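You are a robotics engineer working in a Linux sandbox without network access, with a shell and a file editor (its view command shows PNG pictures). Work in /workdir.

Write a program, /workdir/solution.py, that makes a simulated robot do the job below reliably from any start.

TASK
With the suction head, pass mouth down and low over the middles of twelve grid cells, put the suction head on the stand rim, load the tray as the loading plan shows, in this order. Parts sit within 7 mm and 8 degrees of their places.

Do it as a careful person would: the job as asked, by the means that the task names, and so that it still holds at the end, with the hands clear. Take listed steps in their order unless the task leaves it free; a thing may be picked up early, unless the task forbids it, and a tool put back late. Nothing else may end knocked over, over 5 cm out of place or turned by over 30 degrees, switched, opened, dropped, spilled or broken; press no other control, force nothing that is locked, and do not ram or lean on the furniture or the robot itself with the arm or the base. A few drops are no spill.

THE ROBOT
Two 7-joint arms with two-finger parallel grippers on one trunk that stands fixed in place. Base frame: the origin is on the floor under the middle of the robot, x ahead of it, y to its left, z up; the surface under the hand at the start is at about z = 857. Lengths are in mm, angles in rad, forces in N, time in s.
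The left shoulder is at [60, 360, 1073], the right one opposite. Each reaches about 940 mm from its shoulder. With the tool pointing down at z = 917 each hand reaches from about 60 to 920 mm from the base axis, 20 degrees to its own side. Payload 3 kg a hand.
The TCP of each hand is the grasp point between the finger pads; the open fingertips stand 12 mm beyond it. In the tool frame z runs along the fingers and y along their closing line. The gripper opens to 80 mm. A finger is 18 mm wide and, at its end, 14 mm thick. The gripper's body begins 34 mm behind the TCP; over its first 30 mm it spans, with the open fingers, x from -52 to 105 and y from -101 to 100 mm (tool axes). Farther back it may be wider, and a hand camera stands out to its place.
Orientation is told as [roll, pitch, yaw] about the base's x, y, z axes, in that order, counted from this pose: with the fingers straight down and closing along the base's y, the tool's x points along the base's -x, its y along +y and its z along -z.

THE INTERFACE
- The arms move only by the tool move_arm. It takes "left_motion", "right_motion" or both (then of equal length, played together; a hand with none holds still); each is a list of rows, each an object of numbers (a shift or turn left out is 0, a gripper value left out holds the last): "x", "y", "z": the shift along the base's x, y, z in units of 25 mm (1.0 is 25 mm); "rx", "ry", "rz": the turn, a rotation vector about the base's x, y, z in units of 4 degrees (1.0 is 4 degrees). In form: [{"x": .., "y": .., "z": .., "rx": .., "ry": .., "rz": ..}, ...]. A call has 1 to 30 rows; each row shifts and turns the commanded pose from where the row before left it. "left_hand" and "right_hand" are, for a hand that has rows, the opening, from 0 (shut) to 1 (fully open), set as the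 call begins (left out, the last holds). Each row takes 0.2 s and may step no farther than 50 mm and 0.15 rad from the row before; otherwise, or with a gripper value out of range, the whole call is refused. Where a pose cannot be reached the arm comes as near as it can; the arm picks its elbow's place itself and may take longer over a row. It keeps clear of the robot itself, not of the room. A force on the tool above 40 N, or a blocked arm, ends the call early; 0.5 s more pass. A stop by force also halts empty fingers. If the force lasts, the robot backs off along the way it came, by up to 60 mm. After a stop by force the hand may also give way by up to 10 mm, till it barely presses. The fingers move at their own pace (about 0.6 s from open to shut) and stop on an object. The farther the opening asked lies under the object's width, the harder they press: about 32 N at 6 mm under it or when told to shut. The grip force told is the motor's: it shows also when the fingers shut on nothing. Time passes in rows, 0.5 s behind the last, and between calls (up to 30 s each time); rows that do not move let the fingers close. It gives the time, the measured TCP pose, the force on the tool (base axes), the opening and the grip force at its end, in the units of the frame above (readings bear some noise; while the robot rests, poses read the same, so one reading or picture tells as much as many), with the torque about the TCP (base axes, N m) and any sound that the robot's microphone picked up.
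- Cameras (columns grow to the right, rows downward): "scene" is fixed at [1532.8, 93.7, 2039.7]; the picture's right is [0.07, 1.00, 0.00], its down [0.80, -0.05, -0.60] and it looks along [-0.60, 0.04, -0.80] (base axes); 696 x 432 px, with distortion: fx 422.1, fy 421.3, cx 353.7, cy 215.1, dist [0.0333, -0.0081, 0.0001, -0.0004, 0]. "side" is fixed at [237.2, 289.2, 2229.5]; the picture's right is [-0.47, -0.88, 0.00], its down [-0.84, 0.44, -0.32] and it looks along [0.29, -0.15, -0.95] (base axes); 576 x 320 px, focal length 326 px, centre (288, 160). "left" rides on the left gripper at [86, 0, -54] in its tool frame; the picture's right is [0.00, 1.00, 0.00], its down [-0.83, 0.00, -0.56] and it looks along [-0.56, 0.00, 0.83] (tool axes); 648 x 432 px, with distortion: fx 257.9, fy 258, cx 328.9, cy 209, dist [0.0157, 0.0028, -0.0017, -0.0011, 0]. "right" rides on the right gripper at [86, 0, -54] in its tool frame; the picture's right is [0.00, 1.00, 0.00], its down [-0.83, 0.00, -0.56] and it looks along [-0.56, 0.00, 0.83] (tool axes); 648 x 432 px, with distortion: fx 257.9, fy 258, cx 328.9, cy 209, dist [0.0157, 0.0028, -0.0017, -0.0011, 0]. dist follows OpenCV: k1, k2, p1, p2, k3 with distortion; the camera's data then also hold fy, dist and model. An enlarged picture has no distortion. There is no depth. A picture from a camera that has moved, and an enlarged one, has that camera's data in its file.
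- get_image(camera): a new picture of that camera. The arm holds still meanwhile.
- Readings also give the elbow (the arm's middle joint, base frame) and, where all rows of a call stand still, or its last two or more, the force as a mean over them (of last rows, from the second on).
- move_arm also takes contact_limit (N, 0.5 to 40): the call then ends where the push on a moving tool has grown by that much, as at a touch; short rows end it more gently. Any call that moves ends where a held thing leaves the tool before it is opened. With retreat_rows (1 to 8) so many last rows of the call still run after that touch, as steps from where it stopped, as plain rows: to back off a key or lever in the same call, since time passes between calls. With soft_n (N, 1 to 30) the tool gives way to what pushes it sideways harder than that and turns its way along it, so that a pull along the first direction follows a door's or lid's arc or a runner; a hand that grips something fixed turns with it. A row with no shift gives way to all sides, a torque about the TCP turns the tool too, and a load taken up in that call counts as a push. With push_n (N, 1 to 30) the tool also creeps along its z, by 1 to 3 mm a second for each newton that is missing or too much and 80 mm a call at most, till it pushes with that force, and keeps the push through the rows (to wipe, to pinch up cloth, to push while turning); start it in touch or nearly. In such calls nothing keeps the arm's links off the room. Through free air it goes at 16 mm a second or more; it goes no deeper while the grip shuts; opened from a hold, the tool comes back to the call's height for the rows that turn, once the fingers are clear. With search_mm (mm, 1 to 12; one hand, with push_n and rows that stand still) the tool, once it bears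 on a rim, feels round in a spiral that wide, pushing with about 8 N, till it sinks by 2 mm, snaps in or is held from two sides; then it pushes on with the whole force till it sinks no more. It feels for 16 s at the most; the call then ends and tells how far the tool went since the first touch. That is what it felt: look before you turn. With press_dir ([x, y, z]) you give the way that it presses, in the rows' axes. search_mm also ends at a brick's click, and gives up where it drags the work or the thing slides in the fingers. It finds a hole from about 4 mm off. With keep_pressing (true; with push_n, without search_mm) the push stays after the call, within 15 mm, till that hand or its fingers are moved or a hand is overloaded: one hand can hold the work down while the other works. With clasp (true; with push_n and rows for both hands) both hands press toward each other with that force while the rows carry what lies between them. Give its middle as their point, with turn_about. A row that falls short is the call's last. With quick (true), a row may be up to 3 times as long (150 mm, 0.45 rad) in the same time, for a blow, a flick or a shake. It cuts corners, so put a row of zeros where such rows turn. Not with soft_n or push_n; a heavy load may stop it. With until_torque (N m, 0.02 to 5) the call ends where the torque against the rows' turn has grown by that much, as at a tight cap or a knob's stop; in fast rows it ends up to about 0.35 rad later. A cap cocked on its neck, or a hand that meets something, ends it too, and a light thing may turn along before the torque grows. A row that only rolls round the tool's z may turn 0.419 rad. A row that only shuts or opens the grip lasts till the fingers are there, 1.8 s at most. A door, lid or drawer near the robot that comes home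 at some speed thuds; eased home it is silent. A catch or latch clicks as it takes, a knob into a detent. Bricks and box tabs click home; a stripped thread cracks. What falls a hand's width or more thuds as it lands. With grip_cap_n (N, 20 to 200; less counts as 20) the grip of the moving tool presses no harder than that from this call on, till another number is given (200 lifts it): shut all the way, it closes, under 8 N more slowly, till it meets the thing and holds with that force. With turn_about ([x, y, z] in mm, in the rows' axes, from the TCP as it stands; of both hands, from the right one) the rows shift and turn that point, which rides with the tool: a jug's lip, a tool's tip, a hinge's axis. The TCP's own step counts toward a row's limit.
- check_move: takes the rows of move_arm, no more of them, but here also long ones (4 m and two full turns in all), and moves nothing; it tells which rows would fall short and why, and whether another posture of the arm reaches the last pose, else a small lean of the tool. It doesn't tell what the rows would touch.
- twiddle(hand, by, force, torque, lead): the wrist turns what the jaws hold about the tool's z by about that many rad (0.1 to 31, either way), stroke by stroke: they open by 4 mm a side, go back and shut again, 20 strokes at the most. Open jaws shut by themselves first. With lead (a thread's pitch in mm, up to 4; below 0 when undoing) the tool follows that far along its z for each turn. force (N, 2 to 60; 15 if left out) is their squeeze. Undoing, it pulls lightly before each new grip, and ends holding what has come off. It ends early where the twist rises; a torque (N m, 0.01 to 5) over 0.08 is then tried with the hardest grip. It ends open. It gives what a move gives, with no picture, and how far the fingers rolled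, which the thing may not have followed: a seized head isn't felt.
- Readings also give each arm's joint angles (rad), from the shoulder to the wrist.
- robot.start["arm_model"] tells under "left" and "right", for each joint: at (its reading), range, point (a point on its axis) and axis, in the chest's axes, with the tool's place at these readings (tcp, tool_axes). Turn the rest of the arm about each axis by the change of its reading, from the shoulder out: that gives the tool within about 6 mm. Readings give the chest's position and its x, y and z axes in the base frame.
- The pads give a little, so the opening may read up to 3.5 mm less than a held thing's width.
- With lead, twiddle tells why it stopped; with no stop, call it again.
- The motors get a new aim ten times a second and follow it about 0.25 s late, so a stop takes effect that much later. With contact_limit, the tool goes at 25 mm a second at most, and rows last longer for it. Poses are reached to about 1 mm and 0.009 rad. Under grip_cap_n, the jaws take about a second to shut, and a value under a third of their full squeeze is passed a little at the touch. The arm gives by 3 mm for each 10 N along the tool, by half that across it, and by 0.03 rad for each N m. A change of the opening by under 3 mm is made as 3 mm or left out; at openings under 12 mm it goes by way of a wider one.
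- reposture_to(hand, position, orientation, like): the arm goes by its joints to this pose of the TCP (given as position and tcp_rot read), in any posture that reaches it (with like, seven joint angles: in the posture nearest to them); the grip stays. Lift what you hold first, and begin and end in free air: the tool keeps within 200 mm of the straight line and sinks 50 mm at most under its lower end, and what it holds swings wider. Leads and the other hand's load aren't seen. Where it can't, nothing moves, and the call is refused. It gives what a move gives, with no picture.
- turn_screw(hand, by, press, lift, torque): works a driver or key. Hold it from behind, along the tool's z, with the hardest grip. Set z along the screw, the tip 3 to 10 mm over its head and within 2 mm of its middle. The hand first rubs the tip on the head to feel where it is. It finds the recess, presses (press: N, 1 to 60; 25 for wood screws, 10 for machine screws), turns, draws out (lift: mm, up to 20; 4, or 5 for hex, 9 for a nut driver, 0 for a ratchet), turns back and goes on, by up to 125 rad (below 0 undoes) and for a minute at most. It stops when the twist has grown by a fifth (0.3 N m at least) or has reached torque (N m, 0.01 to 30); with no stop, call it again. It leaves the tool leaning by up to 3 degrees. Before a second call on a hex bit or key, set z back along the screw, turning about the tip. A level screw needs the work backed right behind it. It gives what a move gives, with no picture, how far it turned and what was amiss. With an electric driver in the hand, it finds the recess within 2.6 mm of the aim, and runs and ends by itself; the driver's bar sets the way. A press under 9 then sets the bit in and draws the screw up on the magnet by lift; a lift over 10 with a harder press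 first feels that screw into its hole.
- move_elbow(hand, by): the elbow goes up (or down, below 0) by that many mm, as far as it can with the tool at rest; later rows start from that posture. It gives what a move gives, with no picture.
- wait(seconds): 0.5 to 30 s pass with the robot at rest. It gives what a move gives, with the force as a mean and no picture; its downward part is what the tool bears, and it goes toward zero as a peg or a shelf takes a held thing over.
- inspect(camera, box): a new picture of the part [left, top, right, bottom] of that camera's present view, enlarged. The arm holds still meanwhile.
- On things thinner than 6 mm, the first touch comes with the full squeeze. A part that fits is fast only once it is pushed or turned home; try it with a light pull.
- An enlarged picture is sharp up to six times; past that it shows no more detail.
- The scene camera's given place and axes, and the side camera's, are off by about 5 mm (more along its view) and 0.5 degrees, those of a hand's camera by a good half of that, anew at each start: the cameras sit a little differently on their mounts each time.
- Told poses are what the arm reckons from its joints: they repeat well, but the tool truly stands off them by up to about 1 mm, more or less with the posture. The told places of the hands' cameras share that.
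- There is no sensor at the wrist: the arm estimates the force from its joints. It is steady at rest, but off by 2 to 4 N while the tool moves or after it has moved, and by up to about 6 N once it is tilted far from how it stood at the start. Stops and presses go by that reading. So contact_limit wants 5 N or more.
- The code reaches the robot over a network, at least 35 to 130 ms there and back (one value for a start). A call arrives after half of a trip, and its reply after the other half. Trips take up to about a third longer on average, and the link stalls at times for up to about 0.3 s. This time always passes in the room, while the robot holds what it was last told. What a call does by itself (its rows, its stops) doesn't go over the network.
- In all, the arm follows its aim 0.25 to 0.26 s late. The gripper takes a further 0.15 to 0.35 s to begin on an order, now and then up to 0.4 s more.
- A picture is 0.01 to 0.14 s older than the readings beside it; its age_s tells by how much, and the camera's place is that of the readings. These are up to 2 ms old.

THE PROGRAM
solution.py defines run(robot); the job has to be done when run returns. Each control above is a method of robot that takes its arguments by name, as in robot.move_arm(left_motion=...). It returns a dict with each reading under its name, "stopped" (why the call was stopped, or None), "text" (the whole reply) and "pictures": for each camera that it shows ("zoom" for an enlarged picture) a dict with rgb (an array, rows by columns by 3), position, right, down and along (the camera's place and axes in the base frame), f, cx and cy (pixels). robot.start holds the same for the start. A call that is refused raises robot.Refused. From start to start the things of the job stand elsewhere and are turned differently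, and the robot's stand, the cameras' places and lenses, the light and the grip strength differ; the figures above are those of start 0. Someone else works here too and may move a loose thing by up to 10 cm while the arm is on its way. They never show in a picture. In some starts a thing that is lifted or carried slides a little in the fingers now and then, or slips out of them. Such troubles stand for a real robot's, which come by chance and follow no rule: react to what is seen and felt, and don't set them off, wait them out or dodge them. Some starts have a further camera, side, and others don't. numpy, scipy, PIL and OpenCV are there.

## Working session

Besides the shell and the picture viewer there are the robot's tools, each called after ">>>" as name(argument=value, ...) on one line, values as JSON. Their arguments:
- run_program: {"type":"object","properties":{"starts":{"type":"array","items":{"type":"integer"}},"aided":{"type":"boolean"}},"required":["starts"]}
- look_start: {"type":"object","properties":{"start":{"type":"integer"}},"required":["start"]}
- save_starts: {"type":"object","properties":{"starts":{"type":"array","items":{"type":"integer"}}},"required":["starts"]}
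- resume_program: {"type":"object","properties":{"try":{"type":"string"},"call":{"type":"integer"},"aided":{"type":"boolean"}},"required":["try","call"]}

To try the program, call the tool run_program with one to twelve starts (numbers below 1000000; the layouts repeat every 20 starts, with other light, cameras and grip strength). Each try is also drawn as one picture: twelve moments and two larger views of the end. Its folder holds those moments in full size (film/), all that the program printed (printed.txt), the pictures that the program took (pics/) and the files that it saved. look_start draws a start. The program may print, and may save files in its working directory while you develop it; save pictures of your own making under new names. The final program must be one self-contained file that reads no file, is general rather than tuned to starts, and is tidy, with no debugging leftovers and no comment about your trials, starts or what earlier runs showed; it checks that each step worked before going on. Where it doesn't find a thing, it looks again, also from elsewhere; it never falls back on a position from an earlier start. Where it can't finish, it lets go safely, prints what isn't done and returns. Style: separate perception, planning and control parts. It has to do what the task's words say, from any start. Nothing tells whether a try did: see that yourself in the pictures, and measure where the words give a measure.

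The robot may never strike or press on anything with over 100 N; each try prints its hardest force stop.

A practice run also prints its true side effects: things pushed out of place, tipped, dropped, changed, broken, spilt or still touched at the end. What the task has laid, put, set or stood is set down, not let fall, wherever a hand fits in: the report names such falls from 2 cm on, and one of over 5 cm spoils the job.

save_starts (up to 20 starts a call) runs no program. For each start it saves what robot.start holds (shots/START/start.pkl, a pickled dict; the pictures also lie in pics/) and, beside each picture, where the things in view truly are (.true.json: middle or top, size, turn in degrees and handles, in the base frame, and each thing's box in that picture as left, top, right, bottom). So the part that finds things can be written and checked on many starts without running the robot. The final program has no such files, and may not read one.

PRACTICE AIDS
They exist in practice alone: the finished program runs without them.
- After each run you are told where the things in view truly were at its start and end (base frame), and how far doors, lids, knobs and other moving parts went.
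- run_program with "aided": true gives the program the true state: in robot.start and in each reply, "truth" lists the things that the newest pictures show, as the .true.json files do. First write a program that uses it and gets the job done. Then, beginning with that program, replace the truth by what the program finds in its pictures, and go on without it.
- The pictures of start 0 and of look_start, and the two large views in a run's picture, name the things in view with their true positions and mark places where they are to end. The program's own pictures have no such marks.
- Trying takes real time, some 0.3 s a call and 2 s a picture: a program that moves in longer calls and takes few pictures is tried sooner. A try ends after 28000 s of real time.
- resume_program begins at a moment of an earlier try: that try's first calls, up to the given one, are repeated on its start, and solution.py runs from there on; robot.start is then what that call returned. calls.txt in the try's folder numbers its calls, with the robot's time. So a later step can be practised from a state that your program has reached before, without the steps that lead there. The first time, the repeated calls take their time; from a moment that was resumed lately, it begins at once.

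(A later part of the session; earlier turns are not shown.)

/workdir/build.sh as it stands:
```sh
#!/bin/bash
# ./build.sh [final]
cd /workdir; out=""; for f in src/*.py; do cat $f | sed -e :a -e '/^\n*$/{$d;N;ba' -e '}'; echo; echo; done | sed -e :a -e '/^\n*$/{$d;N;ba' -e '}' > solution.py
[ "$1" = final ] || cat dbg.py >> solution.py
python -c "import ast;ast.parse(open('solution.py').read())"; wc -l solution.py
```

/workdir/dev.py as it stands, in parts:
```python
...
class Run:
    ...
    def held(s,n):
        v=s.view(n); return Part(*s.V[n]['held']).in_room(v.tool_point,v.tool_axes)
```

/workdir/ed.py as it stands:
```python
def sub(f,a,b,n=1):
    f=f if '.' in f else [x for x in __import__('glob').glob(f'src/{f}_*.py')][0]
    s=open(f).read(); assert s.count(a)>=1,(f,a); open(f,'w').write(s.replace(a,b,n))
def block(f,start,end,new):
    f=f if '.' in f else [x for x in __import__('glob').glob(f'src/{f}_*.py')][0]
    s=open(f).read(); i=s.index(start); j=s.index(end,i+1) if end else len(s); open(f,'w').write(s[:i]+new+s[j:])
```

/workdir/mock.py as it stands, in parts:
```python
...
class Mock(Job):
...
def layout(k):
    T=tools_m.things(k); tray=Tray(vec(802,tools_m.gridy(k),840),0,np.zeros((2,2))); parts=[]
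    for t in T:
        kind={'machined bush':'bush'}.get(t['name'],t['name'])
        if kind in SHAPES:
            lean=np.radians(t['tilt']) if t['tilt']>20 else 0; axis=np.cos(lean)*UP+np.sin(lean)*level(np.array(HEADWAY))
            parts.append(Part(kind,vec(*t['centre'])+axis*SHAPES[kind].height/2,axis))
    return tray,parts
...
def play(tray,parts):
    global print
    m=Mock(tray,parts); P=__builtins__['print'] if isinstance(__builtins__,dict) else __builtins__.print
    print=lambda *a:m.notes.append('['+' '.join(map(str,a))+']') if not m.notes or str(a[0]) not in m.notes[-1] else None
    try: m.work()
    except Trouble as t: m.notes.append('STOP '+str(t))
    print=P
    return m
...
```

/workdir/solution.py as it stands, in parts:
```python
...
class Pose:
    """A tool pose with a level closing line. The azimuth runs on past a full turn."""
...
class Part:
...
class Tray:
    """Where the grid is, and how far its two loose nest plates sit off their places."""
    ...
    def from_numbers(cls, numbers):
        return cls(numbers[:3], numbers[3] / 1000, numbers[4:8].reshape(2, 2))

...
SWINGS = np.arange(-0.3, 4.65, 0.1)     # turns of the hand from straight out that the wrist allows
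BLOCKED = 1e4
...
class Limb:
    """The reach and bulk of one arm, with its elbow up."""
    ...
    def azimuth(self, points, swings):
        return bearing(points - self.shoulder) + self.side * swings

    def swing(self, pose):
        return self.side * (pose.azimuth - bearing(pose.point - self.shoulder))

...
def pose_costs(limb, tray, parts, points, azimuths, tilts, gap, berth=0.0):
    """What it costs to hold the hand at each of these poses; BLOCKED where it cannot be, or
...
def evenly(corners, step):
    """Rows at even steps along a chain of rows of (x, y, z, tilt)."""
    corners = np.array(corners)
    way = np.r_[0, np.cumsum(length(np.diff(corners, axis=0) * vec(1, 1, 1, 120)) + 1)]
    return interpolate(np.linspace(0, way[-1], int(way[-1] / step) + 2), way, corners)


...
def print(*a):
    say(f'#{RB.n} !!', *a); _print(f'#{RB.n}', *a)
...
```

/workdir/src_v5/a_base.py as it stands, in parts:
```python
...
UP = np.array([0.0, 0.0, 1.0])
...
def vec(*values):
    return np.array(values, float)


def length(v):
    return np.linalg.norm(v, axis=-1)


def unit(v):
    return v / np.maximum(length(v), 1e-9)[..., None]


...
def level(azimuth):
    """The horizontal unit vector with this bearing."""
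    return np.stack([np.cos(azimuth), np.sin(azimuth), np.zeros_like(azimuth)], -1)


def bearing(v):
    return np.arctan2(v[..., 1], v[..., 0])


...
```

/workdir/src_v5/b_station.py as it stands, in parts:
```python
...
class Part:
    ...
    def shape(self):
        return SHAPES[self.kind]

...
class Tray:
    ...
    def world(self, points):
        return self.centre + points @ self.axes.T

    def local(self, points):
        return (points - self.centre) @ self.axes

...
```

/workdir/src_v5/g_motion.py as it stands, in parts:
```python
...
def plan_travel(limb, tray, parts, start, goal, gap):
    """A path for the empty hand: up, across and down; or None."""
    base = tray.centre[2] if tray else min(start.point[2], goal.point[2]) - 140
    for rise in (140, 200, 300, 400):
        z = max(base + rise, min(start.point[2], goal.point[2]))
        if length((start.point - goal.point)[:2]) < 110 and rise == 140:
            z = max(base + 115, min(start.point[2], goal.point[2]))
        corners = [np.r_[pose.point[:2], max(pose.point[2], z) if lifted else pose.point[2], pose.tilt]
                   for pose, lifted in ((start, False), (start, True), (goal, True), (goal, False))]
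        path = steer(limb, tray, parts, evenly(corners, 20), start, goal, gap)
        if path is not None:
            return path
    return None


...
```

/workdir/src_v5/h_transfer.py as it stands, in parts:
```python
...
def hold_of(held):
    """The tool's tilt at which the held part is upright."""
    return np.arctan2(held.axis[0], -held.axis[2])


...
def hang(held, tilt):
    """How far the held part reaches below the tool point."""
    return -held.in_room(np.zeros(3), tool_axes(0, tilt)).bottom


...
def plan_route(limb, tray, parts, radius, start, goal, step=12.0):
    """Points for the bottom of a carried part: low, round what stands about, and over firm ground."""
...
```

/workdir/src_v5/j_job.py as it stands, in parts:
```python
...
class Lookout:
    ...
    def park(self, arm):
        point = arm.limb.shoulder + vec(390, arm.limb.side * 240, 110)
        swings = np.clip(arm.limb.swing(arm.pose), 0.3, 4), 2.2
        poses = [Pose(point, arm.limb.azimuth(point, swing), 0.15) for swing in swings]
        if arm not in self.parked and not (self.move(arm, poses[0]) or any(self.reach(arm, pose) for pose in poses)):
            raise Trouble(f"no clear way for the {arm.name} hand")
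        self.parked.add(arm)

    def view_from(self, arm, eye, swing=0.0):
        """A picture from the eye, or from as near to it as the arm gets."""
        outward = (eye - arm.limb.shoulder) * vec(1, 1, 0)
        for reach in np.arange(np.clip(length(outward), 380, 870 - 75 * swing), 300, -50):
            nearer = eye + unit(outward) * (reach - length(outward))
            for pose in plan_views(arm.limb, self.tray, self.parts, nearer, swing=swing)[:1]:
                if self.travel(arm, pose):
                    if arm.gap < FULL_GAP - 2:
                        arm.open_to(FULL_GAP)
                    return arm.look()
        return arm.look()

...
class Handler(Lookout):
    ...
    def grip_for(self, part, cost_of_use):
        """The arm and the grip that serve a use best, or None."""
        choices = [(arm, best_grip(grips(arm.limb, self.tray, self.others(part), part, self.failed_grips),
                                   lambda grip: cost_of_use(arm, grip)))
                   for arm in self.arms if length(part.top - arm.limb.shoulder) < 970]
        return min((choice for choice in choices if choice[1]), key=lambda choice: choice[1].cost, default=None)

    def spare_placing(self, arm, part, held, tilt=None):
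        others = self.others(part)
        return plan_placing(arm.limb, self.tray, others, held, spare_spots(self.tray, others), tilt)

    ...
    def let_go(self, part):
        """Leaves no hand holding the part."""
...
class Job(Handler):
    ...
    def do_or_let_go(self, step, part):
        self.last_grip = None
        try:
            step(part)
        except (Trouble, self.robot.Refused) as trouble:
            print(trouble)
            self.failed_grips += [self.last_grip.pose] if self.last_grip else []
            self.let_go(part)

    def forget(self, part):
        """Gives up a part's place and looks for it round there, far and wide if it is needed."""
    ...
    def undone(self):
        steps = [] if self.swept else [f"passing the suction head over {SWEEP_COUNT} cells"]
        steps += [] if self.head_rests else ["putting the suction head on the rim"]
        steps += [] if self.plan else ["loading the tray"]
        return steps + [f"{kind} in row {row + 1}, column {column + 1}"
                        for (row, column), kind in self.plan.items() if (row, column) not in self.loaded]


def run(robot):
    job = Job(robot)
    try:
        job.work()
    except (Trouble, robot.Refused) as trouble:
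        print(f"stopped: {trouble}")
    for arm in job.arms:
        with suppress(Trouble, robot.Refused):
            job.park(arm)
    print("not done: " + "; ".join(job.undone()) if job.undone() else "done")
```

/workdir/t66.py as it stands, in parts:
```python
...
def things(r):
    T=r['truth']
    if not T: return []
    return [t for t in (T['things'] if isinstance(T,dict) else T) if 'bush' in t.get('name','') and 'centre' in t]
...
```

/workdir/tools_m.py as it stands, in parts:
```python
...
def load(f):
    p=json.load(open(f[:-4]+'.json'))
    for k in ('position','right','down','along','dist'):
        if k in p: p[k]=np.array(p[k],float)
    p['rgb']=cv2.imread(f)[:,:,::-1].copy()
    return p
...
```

>>> run_program(starts=[24004], aided=true)

```text
start 24004: the program ran to its end; ended at 206 s after 66 calls; force stops 0; side effects: none; picture: runs/030_start24004/film.png
truly, at the start (base frame, mm): suction head middle [793.0, -19.0, 870.0], turned 171.0 degrees; steel cell grid middle [802.0, 151.0, 817.0], turned -90.0 degrees; stand rim top [850.0, -122.0, 860.0], turned -90.0 degrees; aluminium blank middle [471.0, 625.0, 903.0], turned 101.0 degrees; aluminium blank middle [814.0, 681.0, 900.0], turned 53.0 degrees; aluminium blank middle [717.0, 480.0, 900.0], turned -121.0 degrees; aluminium blank middle [837.0, 578.0, 900.0], turned -128.0 degrees; aluminium blank middle [462.0, 503.0, 903.0], turned -162.0 degrees; aluminium blank middle [670.0, 707.0, 900.0], turned -99.0 degrees; brass blank middle [586.0, 490.0, 900.0], turned 151.0 degrees; brass blank middle [787.0, 493.0, 900.0], turned 90.0 degrees; machined bush middle [348.0, -479.0, 899.0], turned -46.0 degrees; machined bush middle [563.0, -497.0, 902.0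], turned -96.0 degrees; machined bush middle [444.0, -516.0, 899.0], turned -132.0 degrees; square cover plate middle [466.0, 512.0, 871.0], turned -59.0 degrees; square cover plate middle [522.0, -235.0, 871.0], turned -89.0 degrees
truly, at the end (base frame, mm): suction head middle [793.0, -19.0, 870.0], turned 171.0 degrees; steel cell grid middle [802.0, 151.0, 817.0], turned -90.0 degrees; stand rim top [850.0, -122.0, 860.0], turned -90.0 degrees; aluminium blank middle [471.0, 625.0, 903.0], turned 101.0 degrees; aluminium blank middle [814.0, 681.0, 900.0], turned 53.0 degrees; aluminium blank middle [717.0, 480.0, 900.0], turned -121.0 degrees; aluminium blank middle [837.0, 578.0, 900.0], turned -128.0 degrees; aluminium blank middle [462.0, 503.0, 903.0], turned -162.0 degrees; aluminium blank middle [670.0, 707.0, 900.0], turned -99.0 degrees; brass blank middle [586.0, 490.0, 900.0], turned 151.0 degrees; brass blank middle [787.0, 493.0, 900.0], turned 90.0 degrees; machined bush middle [348.0, -479.0, 899.0], turned -46.0 degrees; machined bush middle [563.0, -497.0, 902.0], turned -96.0 degrees; machined bush middle [444.0, -516.0, 899.0], turned -132.0 degrees; square cover plate middle [484.0, 624.0, 871.0], turned -89.0 degrees; square cover plate middle [466.0, 512.0, 871.0], turned -59.0 degrees
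truly, parts that move: vent button slides from 0 (shut) to 3 (open) mm: -0 at the start, -0 to -0 on the way, -0 at the end; gauge carriage slides from 0 (shut) to 85 (open) mm: 0 at the start, 0 to 0 on the way, 0 at the end; gauge power key slides from 0 (shut) to 2 (open) mm: -0 at the start, -0 to -0 on the way, -0 at the end; gauge plunger slides from 0 (shut) to 25 (open) mm: -0 at the start, -0 to -0 on the way, -0 at the end; abrasive disc turns from 0 (shut) to 360 (open) degrees: 0 at the start, 0 to 0 on the way, 0 at the end; sliding carrier plate slides from 0 (shut) to 240 (open) mm: 0 at the start, 0 to 0 on the way, 0 at the end
#65 no clear way to the suction head
#65 no clear way to the suction head
#65 no clear way to the suction head
#65 no clear way to the suction head
#65 no clear way to the suction head
#65 no clear way to the suction head
#65 no clear way to the suction head
#65 no clear way to the suction head
#65 no clear way to the suction head
#65 no clear way to the suction head
#65 no clear way to the suction head
#65 no clear way to the suction head
#65 no clear way to the suction head
#65 no clear way to the suction head
#65 no clear way to the suction head
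#65 no clear way to the suction head
#65 no clear way to the suction head
#65 no clear way to the suction head
#65 no clear way to the suction head
#65 no clear way to the suction head
#65 no clear way to the suction head
#65 no clear way to the suction head
#65 no clear way to the suction head
#65 no clear way to the suction head
#65 no clear way to the suction head
#65 no clear way to the suction head
#65 no clear way to the suction head
#65 no clear way to the suction head
#65 no clear way to the suction head
#65 no clear way to the suction head
#65 no clear way to the suction head
#65 no clear way to the suction head
#66 not done: passing the suction head over 12 cells; putting the suction head on the rim; brass blank in row 1, column 2; aluminium blank in row 1, column 3; aluminium blank in row 1, column 4; brass blank in row 2, column 2; aluminium blank in row 2, column 3; aluminium blank in row 2, column 4; aluminium blank in row 3, column 3; aluminium blank in row 3, column 4; bush in row 4, column 3; bush in row 4, column 4; bush in row 5, column 4
```

```bash
cd /workdir; cp solution_v5.py solution.py; head -32 runs/030_start24004/log.txt | cut -c1-330; cat > t75.py <<'E'
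from dev import *
F=pickle.load(open('runs/030_start24004/fails.pkl','rb'))
side,sh,tn,ps,s,g,gap=F[0]
limb=Limb(side,sh); tray=Tray.from_numbers(tn); parts=[Part(*p) for p in ps]; s,g=Pose(*s),Pose(*g)
print(side,s,limb.swing(s),g,limb.swing(g))
for rise in (140,200):
    z=max(tray.centre[2]+(115 if rise==140 else rise),min(s.point[2],g.point[2]))
    corners=[np.r_[p.point[:2],max(p.point[2],z) if l else p.point[2],p.tilt] for p,l in ((s,0),(s,1),(g,1),(g,0))]
    track=evenly(corners,20); az=limb.azimuth(track[:,None,:3],SWINGS)
    c=pose_costs(limb,tray,parts,track[:,None,:3],az,track[:,3:],gap)
    for t,row in zip(track,c): print(t,''.join('#' if x>=BLOCKED else '.' for x in row))
E
python t75.py
```

```text
#7 cal left [ 2.6 -0.1 -5.  -1.9 -0.8 -3. ] tray [801.3 149.  840.6  -0.6   0.4   1.3  -0.4   1.3]
plan 01br 02al 03al 11br 12al 13al 22al 23al 32bu 33bu 43bu
#23 find brass [-440  130  290  700] lean 0.00: brass top[585.8 489.7 929.1] lean 0 s0.68; brass top[786.9 492.6 929.5] lean 0 s0.64; alumi top[471.1 625.  931.9] lean 0 s0.61; alumi top[716.9 479.8 929.1] lean 0 s0.56; alumi top[814.1 680.8 929.4] lean 0 s0.55; alumi top[461.3 502.7 932. ] lean 0 s0.51; alumi top[669.4 706.3 92
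#31 cal right [ 3.9  0.3 -2.9  2.2  3.2  2.5] tray [803.1 150.7 840.3  -0.9   0.3   1.5  -1.4   1.4]
#44 find bush [-540   10 -820 -540] lean 0.00: ringe top[ 624.5 -567.3  929.6] lean 0 s0.52; bush top[ 564.2 -495.6  929.7] lean 0 s0.48; bush top[ 445.1 -514.3  926.3] lean 0 s0.48; bush top[ 349.1 -477.2  926.3] lean 0 s0.45
#52 find sucti [-270  130 -330 -110] lean 0.00: 
#52 find sucti [-270  130 -330 -110] lean 1.57: sucti top[795.5  11.5 865.8] lean 97 s0.38
#52 find sucti [-270  130 -330 -110] lean 0.50: 
#52 find sucti [-270  130 -330 -110] lean 1.00: 
  #56 remeasure sucti top[795.3  11.5 866.5] lean 97 s0.34 err[1.2 0.7 0.3] true tilt 97
  #56 EXAMINE sucti top[795.3  11.5 866.5] lean 97 s0.34 err[1.2 0.7 0.3] true tilt 97
#65 t190 PICK left sucti top[795.3  11.5 866.5] lean 97 tilt -0.55 swing 2.0 hold 1.15 cost 4.5
  #65 NO TRAVEL Pose(point=array([ 786. ,   63.3, 1079.9]), azimuth=np.float64(-0.3846427154289902), tilt=np.float64(0.5559238262092677)) -> Pose(point=array([795.1,   4.5, 942.4]), azimuth=np.float64(1.5492668969586907), tilt=np.float64(-0.5499999999999998))
#65 !! no clear way to the suction head
#65 t190 PICK left sucti top[795.3  11.5 866.5] lean 97 tilt -0.20 swing 2.0 hold 1.50 cost 14.3
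  #65 NO TRAVEL Pose(point=array([ 786. ,   63.3, 1079.9]), azimuth=np.float64(-0.3846427154289902), tilt=np.float64(0.5559238262092677)) -> Pose(point=array([795.1,   4.5, 942.4]), azimuth=np.float64(1.5492668969586907), tilt=np.float64(-0.1999999999999995))
#65 !! no clear way to the suction head
#65 t190 PICK left sucti top[795.3  11.5 866.5] lean 97 tilt -0.55 swing 2.5 hold 1.17 cost 22.6
  #65 NO TRAVEL Pose(point=array([ 786. ,   63.3, 1079.9]), azimuth=np.float64(-0.3846427154289902), tilt=np.float64(0.5559238262092677)) -> Pose(point=array([795.1,   4.5, 942.4]), azimuth=np.float64(2.0492668969586907), tilt=np.float64(-0.5499999999999998))
#65 !! no clear way to the suction head
#65 t190 PICK left sucti top[795.3  11.5 866.5] lean 97 tilt -0.55 swing 1.8 hold 1.15 cost 27.7
  #65 NO TRAVEL Pose(point=array([ 786. ,   63.3, 1079.9]), azimuth=np.float64(-0.3846427154289902), tilt=np.float64(0.5559238262092677)) -> Pose(point=array([795.1,   4.5, 942.4]), azimuth=np.float64(1.3492668969586903), tilt=np.float64(-0.5499999999999998))
#65 !! no clear way to the suction head
#65 t190 PICK left sucti top[795.3  11.5 866.5] lean 97 tilt -0.20 swing 2.5 hold 1.52 cost 32.5
  #65 NO TRAVEL Pose(point=array([ 786. ,   63.3, 1079.9]), azimuth=np.float64(-0.3846427154289902), tilt=np.float64(0.5559238262092677)) -> Pose(point=array([795.1,   4.5, 942.4]), azimuth=np.float64(2.0492668969586907), tilt=np.float64(-0.1999999999999995))
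#65 !! no clear way to the suction head
#65 t190 PICK left sucti top[795.3  11.5 866.5] lean 97 tilt -0.20 swing 2.0 hold 1.50 cost 38.8
  #65 NO TRAVEL Pose(point=array([ 786. ,   63.3, 1079.9]), azimuth=np.float64(-0.3846427154289902), tilt=np.float64(0.5559238262092677)) -> Pose(point=array([795.1,   4.5, 942.4]), azimuth=np.float64(1.5492668969586907), tilt=np.float64(-0.1999999999999995))
#65 !! no clear way to the suction head
#65 t190 PICK left sucti top[795.3  11.5 866.5] lean 97 tilt -0.55 swing 2.5 hold 1.17 cost 46.3
  #65 NO TRAVEL Pose(point=array([ 786. ,   63.3, 1079.9]), azimuth=np.float64(-0.3846427154289902), tilt=np.float64(0.5559238262092677)) -> Pose(point=array([795.1,   4.5, 942.4]), azimuth=np.float64(2.0492668969586907), tilt=np.float64(-0.5499999999999998))
#65 !! no clear way to the suction head
1 Pose(point=array([ 786. ,   63.3, 1079.9]), azimuth=np.float64(-0.3846427154289902), tilt=np.float64(0.5559238262092677)) 0.0035927006673102113 Pose(point=array([795.1,   4.5, 942.4]), azimuth=np.float64(1.5492668969586907), tilt=np.float64(-0.5499999999999998)) 2.0000000000000004
[ 786.    63.3 1079.9    0.6] ..................################################
[ 786.8   57.9 1068.3    0.5] ..................################################
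[ 787.7   52.1 1056.1    0.3] ..................################################
[ 788.6   46.4 1043.9    0.2] .................#################################
[ 789.5   40.6 1031.7    0.1] ................##################################
[ 790.4   34.8 1019.5    0. ] ##################################################
[ 791.3   29.1 1007.3   -0.1] #########################....................#####
[792.2  23.3 995.1  -0.2] ######################..........................##
[793.1  17.5 982.9  -0.3] #####################...........................##
[794.   11.8 970.7  -0.4] #####################............................#
[794.9   6.  958.5  -0.5] #####################............................#
[795.1   4.5 942.4  -0.5] #####################............................#
[ 786.    63.3 1079.9    0.6] ..................################################
[ 787.1   56.2 1075.1    0.4] ..................################################
[ 788.2   48.7 1070.     0.3] .................#################################
[ 789.4   41.2 1065.     0.1] .............#####################################
[ 790.6   33.7 1059.9   -0. ] ##################################################
[ 791.7   26.2 1054.9   -0.1] ############################..............########
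[ 792.9   18.7 1049.9   -0.3] ########################......................####
[ 794.1   11.2 1044.8   -0.4] #######################........................###
[ 795.1    4.5 1038.2   -0.5] ######################..........................##
[ 795.1    4.5 1019.    -0.5] ######################..........................##
[795.1   4.5 999.8  -0.5] ######################..........................##
[795.1   4.5 980.7  -0.5] #####################............................#
[795.1   4.5 961.5  -0.5] #####################............................#
[795.1   4.5 942.4  -0.5] #####################............................#
```

```bash
cd /workdir; python - <<'E'
from ed import *
sub('g','''    """A path for the empty hand: up, across and down; or None."""
    base = tray.centre[2] if tray else min(start.point[2], goal.point[2]) - 140
    for rise in (140, 200, 300, 400):
        z = max(base + rise, min(start.point[2], goal.point[2]))
        if length((start.point - goal.point)[:2]) < 110 and rise == 140:
            z = max(base + 115, min(start.point[2], goal.point[2]))
        corners = [np.r_[pose.point[:2], max(pose.point[2], z) if lifted else pose.point[2], pose.tilt]
                   for pose, lifted in ((start, False), (start, True), (goal, True), (goal, False))]
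''','''    """A path for the empty hand: up, across and down, if need be with a detour to where the
    hand turns freely; or None."""
    base = tray.centre[2] if tray else min(start.point[2], goal.point[2]) - 140
    in_easy_reach = limb.shoulder + 520 * level(bearing(start.point + goal.point - 2 * limb.shoulder))
    for detour, rise in product((False, True), (140, 200, 300, 400)):
        z = max(base + rise, min(start.point[2], goal.point[2]))
        if length((start.point - goal.point)[:2]) < 110 and rise == 140 and not detour:
            z = max(base + 115, min(start.point[2], goal.point[2]))
        corners = [np.r_[pose.point[:2], max(pose.point[2], z) if lifted else pose.point[2], pose.tilt]
                   for pose, lifted in ((start, False), (start, True), (goal, True), (goal, False))]
        if detour:
            corners[2:2] = [np.r_[in_easy_reach[:2], z, pose.tilt] for pose in (start, goal)]
''')
sub('j','''            self.failed_grips += [self.last_grip.pose] if self.last_grip else []
            self.let_go(part)
''','''            self.failed_grips += [self.last_grip.pose] if self.last_grip else []
            self.let_go(part)
            self.park_both()
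''')
sub('j','''    def view_from(self, arm, eye, swing=0.0):''','''    def park_both(self):
        for arm in self.arms:
            with suppress(Trouble, self.robot.Refused):
                self.park(arm)

    def view_from(self, arm, eye, swing=0.0):''')
sub('j','''    for arm in job.arms:
        with suppress(Trouble, robot.Refused):
            job.park(arm)
''','''    job.park_both()
''')
E
cat > t76.py <<'E'
from dev import *
F=pickle.load(open('runs/030_start24004/fails.pkl','rb'))
for side,sh,tn,ps,s,g,gap in F[:4]:
    limb=Limb(side,sh); tray=Tray.from_numbers(tn); parts=[Part(*p) for p in ps]; s,g=Pose(*s),Pose(*g)
    p=plan_travel(limb,tray,parts,s,g,gap); print(None if p is None else len(p))
print(p[::3])
# random pairs of feasible poses: how often is there no way?
rng=np.random.default_rng(0)
for side in (1,-1):
    limb=Limb(side,vec(60,360*side,1073)); poses=[]
    while len(poses)<120:
        pt=tray.world(vec(rng.uniform(-520,150),rng.uniform(-800,650),rng.uniform(105,260)))
        p=Pose(pt,limb.azimuth(pt,rng.choice(SWINGS)),rng.uniform(-0.7,1.0))
        if pose_costs(limb,tray,parts,p.point,np.array([p.azimuth]),np.array([p.tilt]),80)[0]<BLOCKED: poses.append(p)
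    bad=[(a,b) for a,b in zip(poses[::2],poses[1::2]) if plan_travel(limb,tray,parts,a,b,80) is None]
    print(side,len(bad),'of 60')
    for a,b in bad: print('  ',tray.local(a.point),round(a.tilt,2),round(limb.swing(a),1),int(length((a.point-limb.shoulder)[:2])),'->',tray.local(b.point),round(b.tilt,2),round(limb.swing(b),1),int(length((b.point-limb.shoulder)[:2])))
E
time python t76.py
```

```text
39
37
39
39
[[ 786.    63.3 1079.9    0.6   -0.4]
 [ 734.1   80.8 1059.3    0.6   -0.4]
 [ 681.4   98.7 1038.4    0.6   -0.4]
 [ 628.7  116.5 1017.5    0.6   -0.4]
 [ 575.9  134.3  996.6    0.6   -0.4]
 [ 536.8  147.5  981.1    0.4   -0.4]
 [ 535.   148.1  980.3   -0.    -0.2]
 [ 539.5  145.6  980.3   -0.5    0.1]
 [ 586.1  119.9  980.3   -0.5    0.4]
 [ 638.2   91.1  980.3   -0.5    0.7]
 [ 690.3   62.4  980.3   -0.5    1. ]
 [ 742.3   33.6  980.3   -0.5    1.3]
 [ 789.8    7.4  975.2   -0.5    1.3]]
1 0 of 60
-1 0 of 60
real	0m11.068s
user	0m10.284s
sys	0m0.944s
```

```bash
cd /workdir; ./build.sh final; cat mock.py | head -70; ls shots | head -30
```

```text
2042 solution.py
"""Planning-only run of the job with perfect perception."""
from dev import *
for f in ('src/i_arm.py','src/j_job.py'): exec(compile(open(f).read(),f,'exec'))
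PLAN={(0,1):'brass blank',(1,1):'brass blank',**{(r,c):'aluminium blank' for r in range(3) for c in (2,3)},(3,2):'bush',(3,3):'bush',(4,3):'bush'}
class FakeRobot:
    class Refused(Exception): pass
class FakeArm(Arm):
    def __init__(s,name,tray):
        s.name=name; side=1 if name=='left' else -1; s.limb=Limb(side,vec(60,360*side,1073)); s.tray=tray; s.held=None; s.gap=80
        p=s.limb.shoulder+vec(390,side*240,110); s.pose=Pose(p,s.limb.azimuth(p,0.3),0.15)
    axes=property(lambda s:s.pose.axes); twisted=blocked=False
    def follow(s,path,step=0,**k):
        p=np.array(path[-1]); s.pose=Pose(p[:3],p[4],p[3])
        if s.held:
            f=s.held.in_room(s.pose.point,s.axes); l=s.tray.local(f.middle)
            if not inside(l,GRID_AREA): s.pose.point[2]+=max(0,s.tray.centre[2]+ground(l)-f.bottom) if f.lean<0.3 else 0
        return True
    def open_to(s,g): s.gap=g; s.held=None
    def shut(s): s.gap=s.width
    def look(s): return None
class Mock(Job):
    def __init__(s,tray,parts,verbose=False):
        s.robot=FakeRobot; s.tray=tray; s.parts=parts; s.arms=[FakeArm(n,tray) for n in ('left','right')]; s.parked=set(); s.failed_grips=[]
        s.plan=dict(PLAN); s.swept=s.head_rests=False; s.loaded={}; s.notes=[]; s.picks=0
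    def survey(s): pass
    def audit(s): pass
    def find_missing(s,x): pass
    def review(s,*a): pass
    def check_hold(s,arm): pass
    def check_tray(s,*a): pass
    def forget(s,part): s.notes.append('FORGET')
    def pick(s,arm,part,grip):
        arm.width=span(grip.held); s.picks+=1
        s.notes.append(f'{arm.name[0].upper()}{part.kind[:2]}{hold_of(grip.held):.2f}/{grip.cost:.0f}'); super().pick(arm,part,grip)
    def release(s,arm,part,spot):
        resting=arm.held.in_room(arm.pose.point,arm.axes)
        part.move_to(Part(part.kind,spot+part.shape.height*UP,UP) if resting.lean<0.3 else resting)
        arm.open_to(release_gap(arm.held)); arm.go(arm.pose.shifted(65*UP))
def layout(k):
    T=tools_m.things(k); tray=Tray(vec(802,tools_m.gridy(k),840),0,np.zeros((2,2))); parts=[]
    for t in T:
        kind={'machined bush':'bush'}.get(t['name'],t['name'])
        if kind in SHAPES:
            lean=np.radians(t['tilt']) if t['tilt']>20 else 0; axis=np.cos(lean)*UP+np.sin(lean)*level(np.array(HEADWAY))
            parts.append(Part(kind,vec(*t['centre'])+axis*SHAPES[kind].height/2,axis))
    return tray,parts
HEADWAY=0.0
def play(tray,parts):
    global print
    m=Mock(tray,parts); P=__builtins__['print'] if isinstance(__builtins__,dict) else __builtins__.print
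    print=lambda *a:m.notes.append('['+' '.join(map(str,a))+']') if not m.notes or str(a[0]) not in m.notes[-1] else None
    try: m.work()
    except Trouble as t: m.notes.append('STOP '+str(t))
    print=P
    return m
if __name__=='__main__':
    for k in map(int,sys.argv[1:]):
        t0=time.time(); m=play(*layout(k)); print(k,len(m.parts),'OK' if not m.undone() else m.undone(),' '.join(m.notes)[:500],f'{time.time()-t0:.0f}s',flush=True)
0
1
10
11
12
13
14
15
16
17
18
19
2
3
4
5
6
7
8
9
```

```bash
cd /workdir; sed -i 's/    def survey(s): pass/    def survey(s): s.look_over(s.nearest_arms(s.tray.centre)[0], (-290, 130, -210, 210), 330, 0)/' mock.py
cat > t77.py <<'E'
import mock
from mock import *
for k in map(int,sys.argv[1:]):
    lying=[t for t in tools_m.things(k) if t['name']=='suction head' and t['tilt']>20]
    for way in ((0,1.57,3.14,4.7) if lying else (0,)):
        mock.HEADWAY=way; t0=time.time(); m=play(*layout(k))
        print(k,way,len(m.parts),'OK' if not m.undone() else m.undone(),m.picks,[n for n in m.notes if n[0] in '[SF'][:5],f'{time.time()-t0:.0f}s',flush=True)
E
(python t77.py 0 1 2 3 4 5 6 7 8 9 > o1.txt & python t77.py 10 11 12 13 14 15 16 17 18 19 > o2.txt; wait); cat o1.txt o2.txt
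```

```text
0 0 12 OK 13 [] 31s
1 0 12 OK 12 [] 26s
2 0 12 OK 12 [] 28s
3 0 12 OK 12 [] 24s
4 0 12 ['passing the suction head over 12 cells', 'putting the suction head on the rim', 'brass blank in row 1, column 2', 'brass blank in row 2, column 2', 'aluminium blank in row 1, column 3', 'aluminium blank in row 1, column 4', 'aluminium blank in row 2, column 3', 'aluminium blank in row 2, column 4', 'aluminium blank in row 3, column 3', 'aluminium blank in row 3, column 4', 'bush in row 4, column 3', 'bush in row 4, column 4', 'bush in row 5, column 4'] 0 ['[no hand gets a good grip on the suction head]'] 14s
4 1.57 12 OK 14 [] 30s
4 3.14 12 OK 14 [] 30s
4 4.7 12 OK 14 [] 33s
5 0 12 OK 12 [] 28s
6 0 12 OK 12 [] 33s
7 0 12 OK 13 ['[no clear way for the brass blank]'] 39s
8 0 12 OK 12 [] 29s
9 0 12 OK 12 [] 32s
10 0 12 OK 13 [] 31s
11 0 12 OK 12 [] 31s
12 0 12 OK 12 [] 28s
13 0 12 OK 12 [] 26s
14 0 12 OK 12 [] 23s
15 0 12 OK 12 [] 23s
16 0 12 OK 13 ['[no clear way for the brass blank]'] 22s
17 0 12 OK 12 [] 23s
18 0 12 OK 14 [] 34s
19 0 12 OK 13 [] 33s
```

```bash
cd /workdir; cat > t78.py <<'E'
import mock
from mock import *
for k in range(20):
    t=[t for t in tools_m.things(k) if t['name']=='suction head'][0]
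    if t['tilt']>20: print('lying in layout',k,t)
for gy in (151,0,-200):
  for loc in ((-9,-170),(-120,-170),(-9,-270),(-120,-270)):
    row=''
    for way in np.arange(0,6.28,np.pi/6):
        tray=Tray(vec(802,gy,840),0,np.zeros((2,2))); axis=unit(level(np.array(way))+vec(0,0,-0.02))
        z=30 if loc[1]>-200 else 48
        head=Part('suction head',tray.world(vec(*loc,z))+30*axis,axis)
        m=Mock(tray,[head])
        a=m.grip_for(head,lambda arm,g:m.spare_placing(arm,head,g.held).cost)
        b=a or m.grip_for(head,lambda arm,g:m.spare_placing(arm,head,g.held,g.pose.tilt).cost)
        row+='S' if a else 'L' if b else '#'
    print(gy,loc,row,flush=True)
E
time python t78.py
```

```text
lying in layout 4 {'name': 'suction head', 'centre': [793.0, -19.0, 870.0], 'size': [57.0, 57.0, 60.0], 'yaw': 171.0, 'tilt': 97, 'foot_top_z': [826.0, 914.0], 'box': [121, 220, 173, 251]}
151 (-9, -170) LLSSSSSSSSSL
151 (-120, -170) SSSSSSSSSSSS
151 (-9, -270) LLLSSSSSSSSS
151 (-120, -270) SSSSSSSSSSSS
0 (-9, -170) SSSSSSSSSSSS
0 (-120, -170) SSSSSSSSSSSS
0 (-9, -270) SSSSSSSSSSSS
0 (-120, -270) SSSSSSSSSSSS
-200 (-9, -170) SSSSSSSSSSSS
-200 (-120, -170) SSSSSSSSSSSS
-200 (-9, -270) SSSSSSSSSSSS
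-200 (-120, -270) SSSSSSSSSSSS
real	0m58.023s
user	0m53.307s
sys	0m4.879s
```

```bash
cd /workdir; cat > t79.py <<'E'
import mock
from mock import *
_pc=mock.plan_carry
def pc(limb,tray,parts,held,start,goal):
    try: return _pc(limb,tray,parts,held,start,goal)
    except Trouble:
        sys.stdout.write(f'{limb.side} {tray.local(start.point)} {start.tilt:.2f} {limb.swing(start):.1f} -> {tray.local(goal.point)} {goal.tilt:.2f} {limb.swing(goal):.1f} hold {hold_of(held):.2f}\n')
        route = plan_route(limb, tray, parts, held.shape.radius, start.point, goal.point)
        track=np.c_[route+hang(held,goal.tilt)*UP,np.full(len(route),goal.tilt)]
        az=limb.azimuth(track[:,None,:3],SWINGS); c=pose_costs(limb,tray,parts,track[:,None,:3],az,track[:,3:],35)
        for t,row in list(zip(track,c))[::2]: sys.stdout.write(f"{tray.local(t[:3])} {''.join('#' if x>=BLOCKED else '.' for x in row)}\n")
        raise
mock.plan_carry=pc
for k in (7,16): m=play(*layout(k)); print(m.notes)
E
python t79.py
```

```text
1 [-49.1 596.9 112. ] 0.85 1.2 -> [-125.5   68.1   13. ] 0.85 4.3 hold 0.85
[-49.1 596.9 112. ] ######................############################
[-44.6 575.6 112. ] ......................############################
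[-44. 552. 112.] .......................###########################
[-44. 528. 112.] .......................###########################
[-44. 504. 112.] .......................###########################
[-44. 480. 112.] ........................##########################
[-45.4 456.  112. ] ........................##########################
[-57.4 432.  112. ] .........................#########################
[-78.8 408.  112. ] ...........................################.......
[-94.8 384.  112. ] ............................##############........
[-108.  360.  112.] ..............................##########..........
[-122.8  336.   112. ] .................................####.............
[-127.8  312.   112. ] ..................................##..............
[-128.  288.  112.] .................................####.............
[-128.  264.  112.] ................................######............
[-128.  240.  100.] ...#...........................#######............
[-128.  216.   89.] ..###..........................########...........
[-128.  192.   89.] ..###.........................##########..........
[-128.  168.   83.] ..###........................############.........
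[-128.  144.   71.] ..###.......................#############.........
[-128.  120.   69.] ...#........................##############........
[-127.7   95.6   69. ] ...........................################.......
[-125.5   68.1   69. ] ..........................##################......
['Rsu0.50/0', 'Rbu0.60/3', 'Rbu0.50/1', 'Rbu0.50/1', 'Lal0.50/0', 'Lal0.50/1', 'Ral0.50/0', 'Lal0.50/1', 'Lbr0.60/2', 'Lal0.55/2', 'Lal0.50/1', 'Lbr0.85/6', '[no clear way for the brass blank]', 'Rbr0.50/1']
1 [-60.8 611.2 112. ] 0.90 1.2 -> [-123.8   67.3   13. ] 0.90 4.2 hold 0.90
[-60.8 611.2 112. ] #######..............#############################
[-56.6 587.9 112. ] ###...................############################
[-56. 564. 112.] ......................############################
[-56. 540. 112.] ......................############################
[-56. 516. 112.] .......................###########################
[-56. 492. 112.] .......................###########################
[-56. 468. 112.] ........................##########################
[-57.4 444.  112. ] ........................##########################
[-69.2 420.  112. ] .........................######################...
[-87.8 396.  112. ] ..........................#################.......
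[-101.2  372.   112. ] ..###.......................##############........
[-115.8  348.   112. ] .#####........................##########..........
[-126.6  324.   112. ] #######........................#######............
[-128.  300.  112.] #######.........................######............
[-128.  276.  112.] #######........................#######............
[-128.  252.  106.] #######........................########...........
[-128.  228.   94.] #######........................########...........
[-128.  204.   89.] ########......................#########...........
[-128.  180.   89.] #######.......................##########..........
[-128.  156.   77.] ########.....................############.........
[-128.  132.   69.] ########.....................############.........
[-127.9  107.9   75.6] #######.....................##############........
[-126.2   82.    84. ] #######....................################.......
['Rsu0.50/0', 'Rbu0.65/3', 'Rbu0.50/1', 'Rbu0.55/1', 'Lal0.50/0', 'Lal0.50/1', 'Lal0.50/1', 'Lal0.50/1', 'Lbr0.55/3', 'Lal0.50/0', 'Lal0.50/1', 'Lbr0.90/9', '[no clear way for the brass blank]', 'Rbr0.50/1']
```

```bash
cd /workdir; ./build.sh final; cp solution.py solution_v6.py; rm -rf src_v6; cp -r src src_v6
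```

```text
2042 solution.py
```

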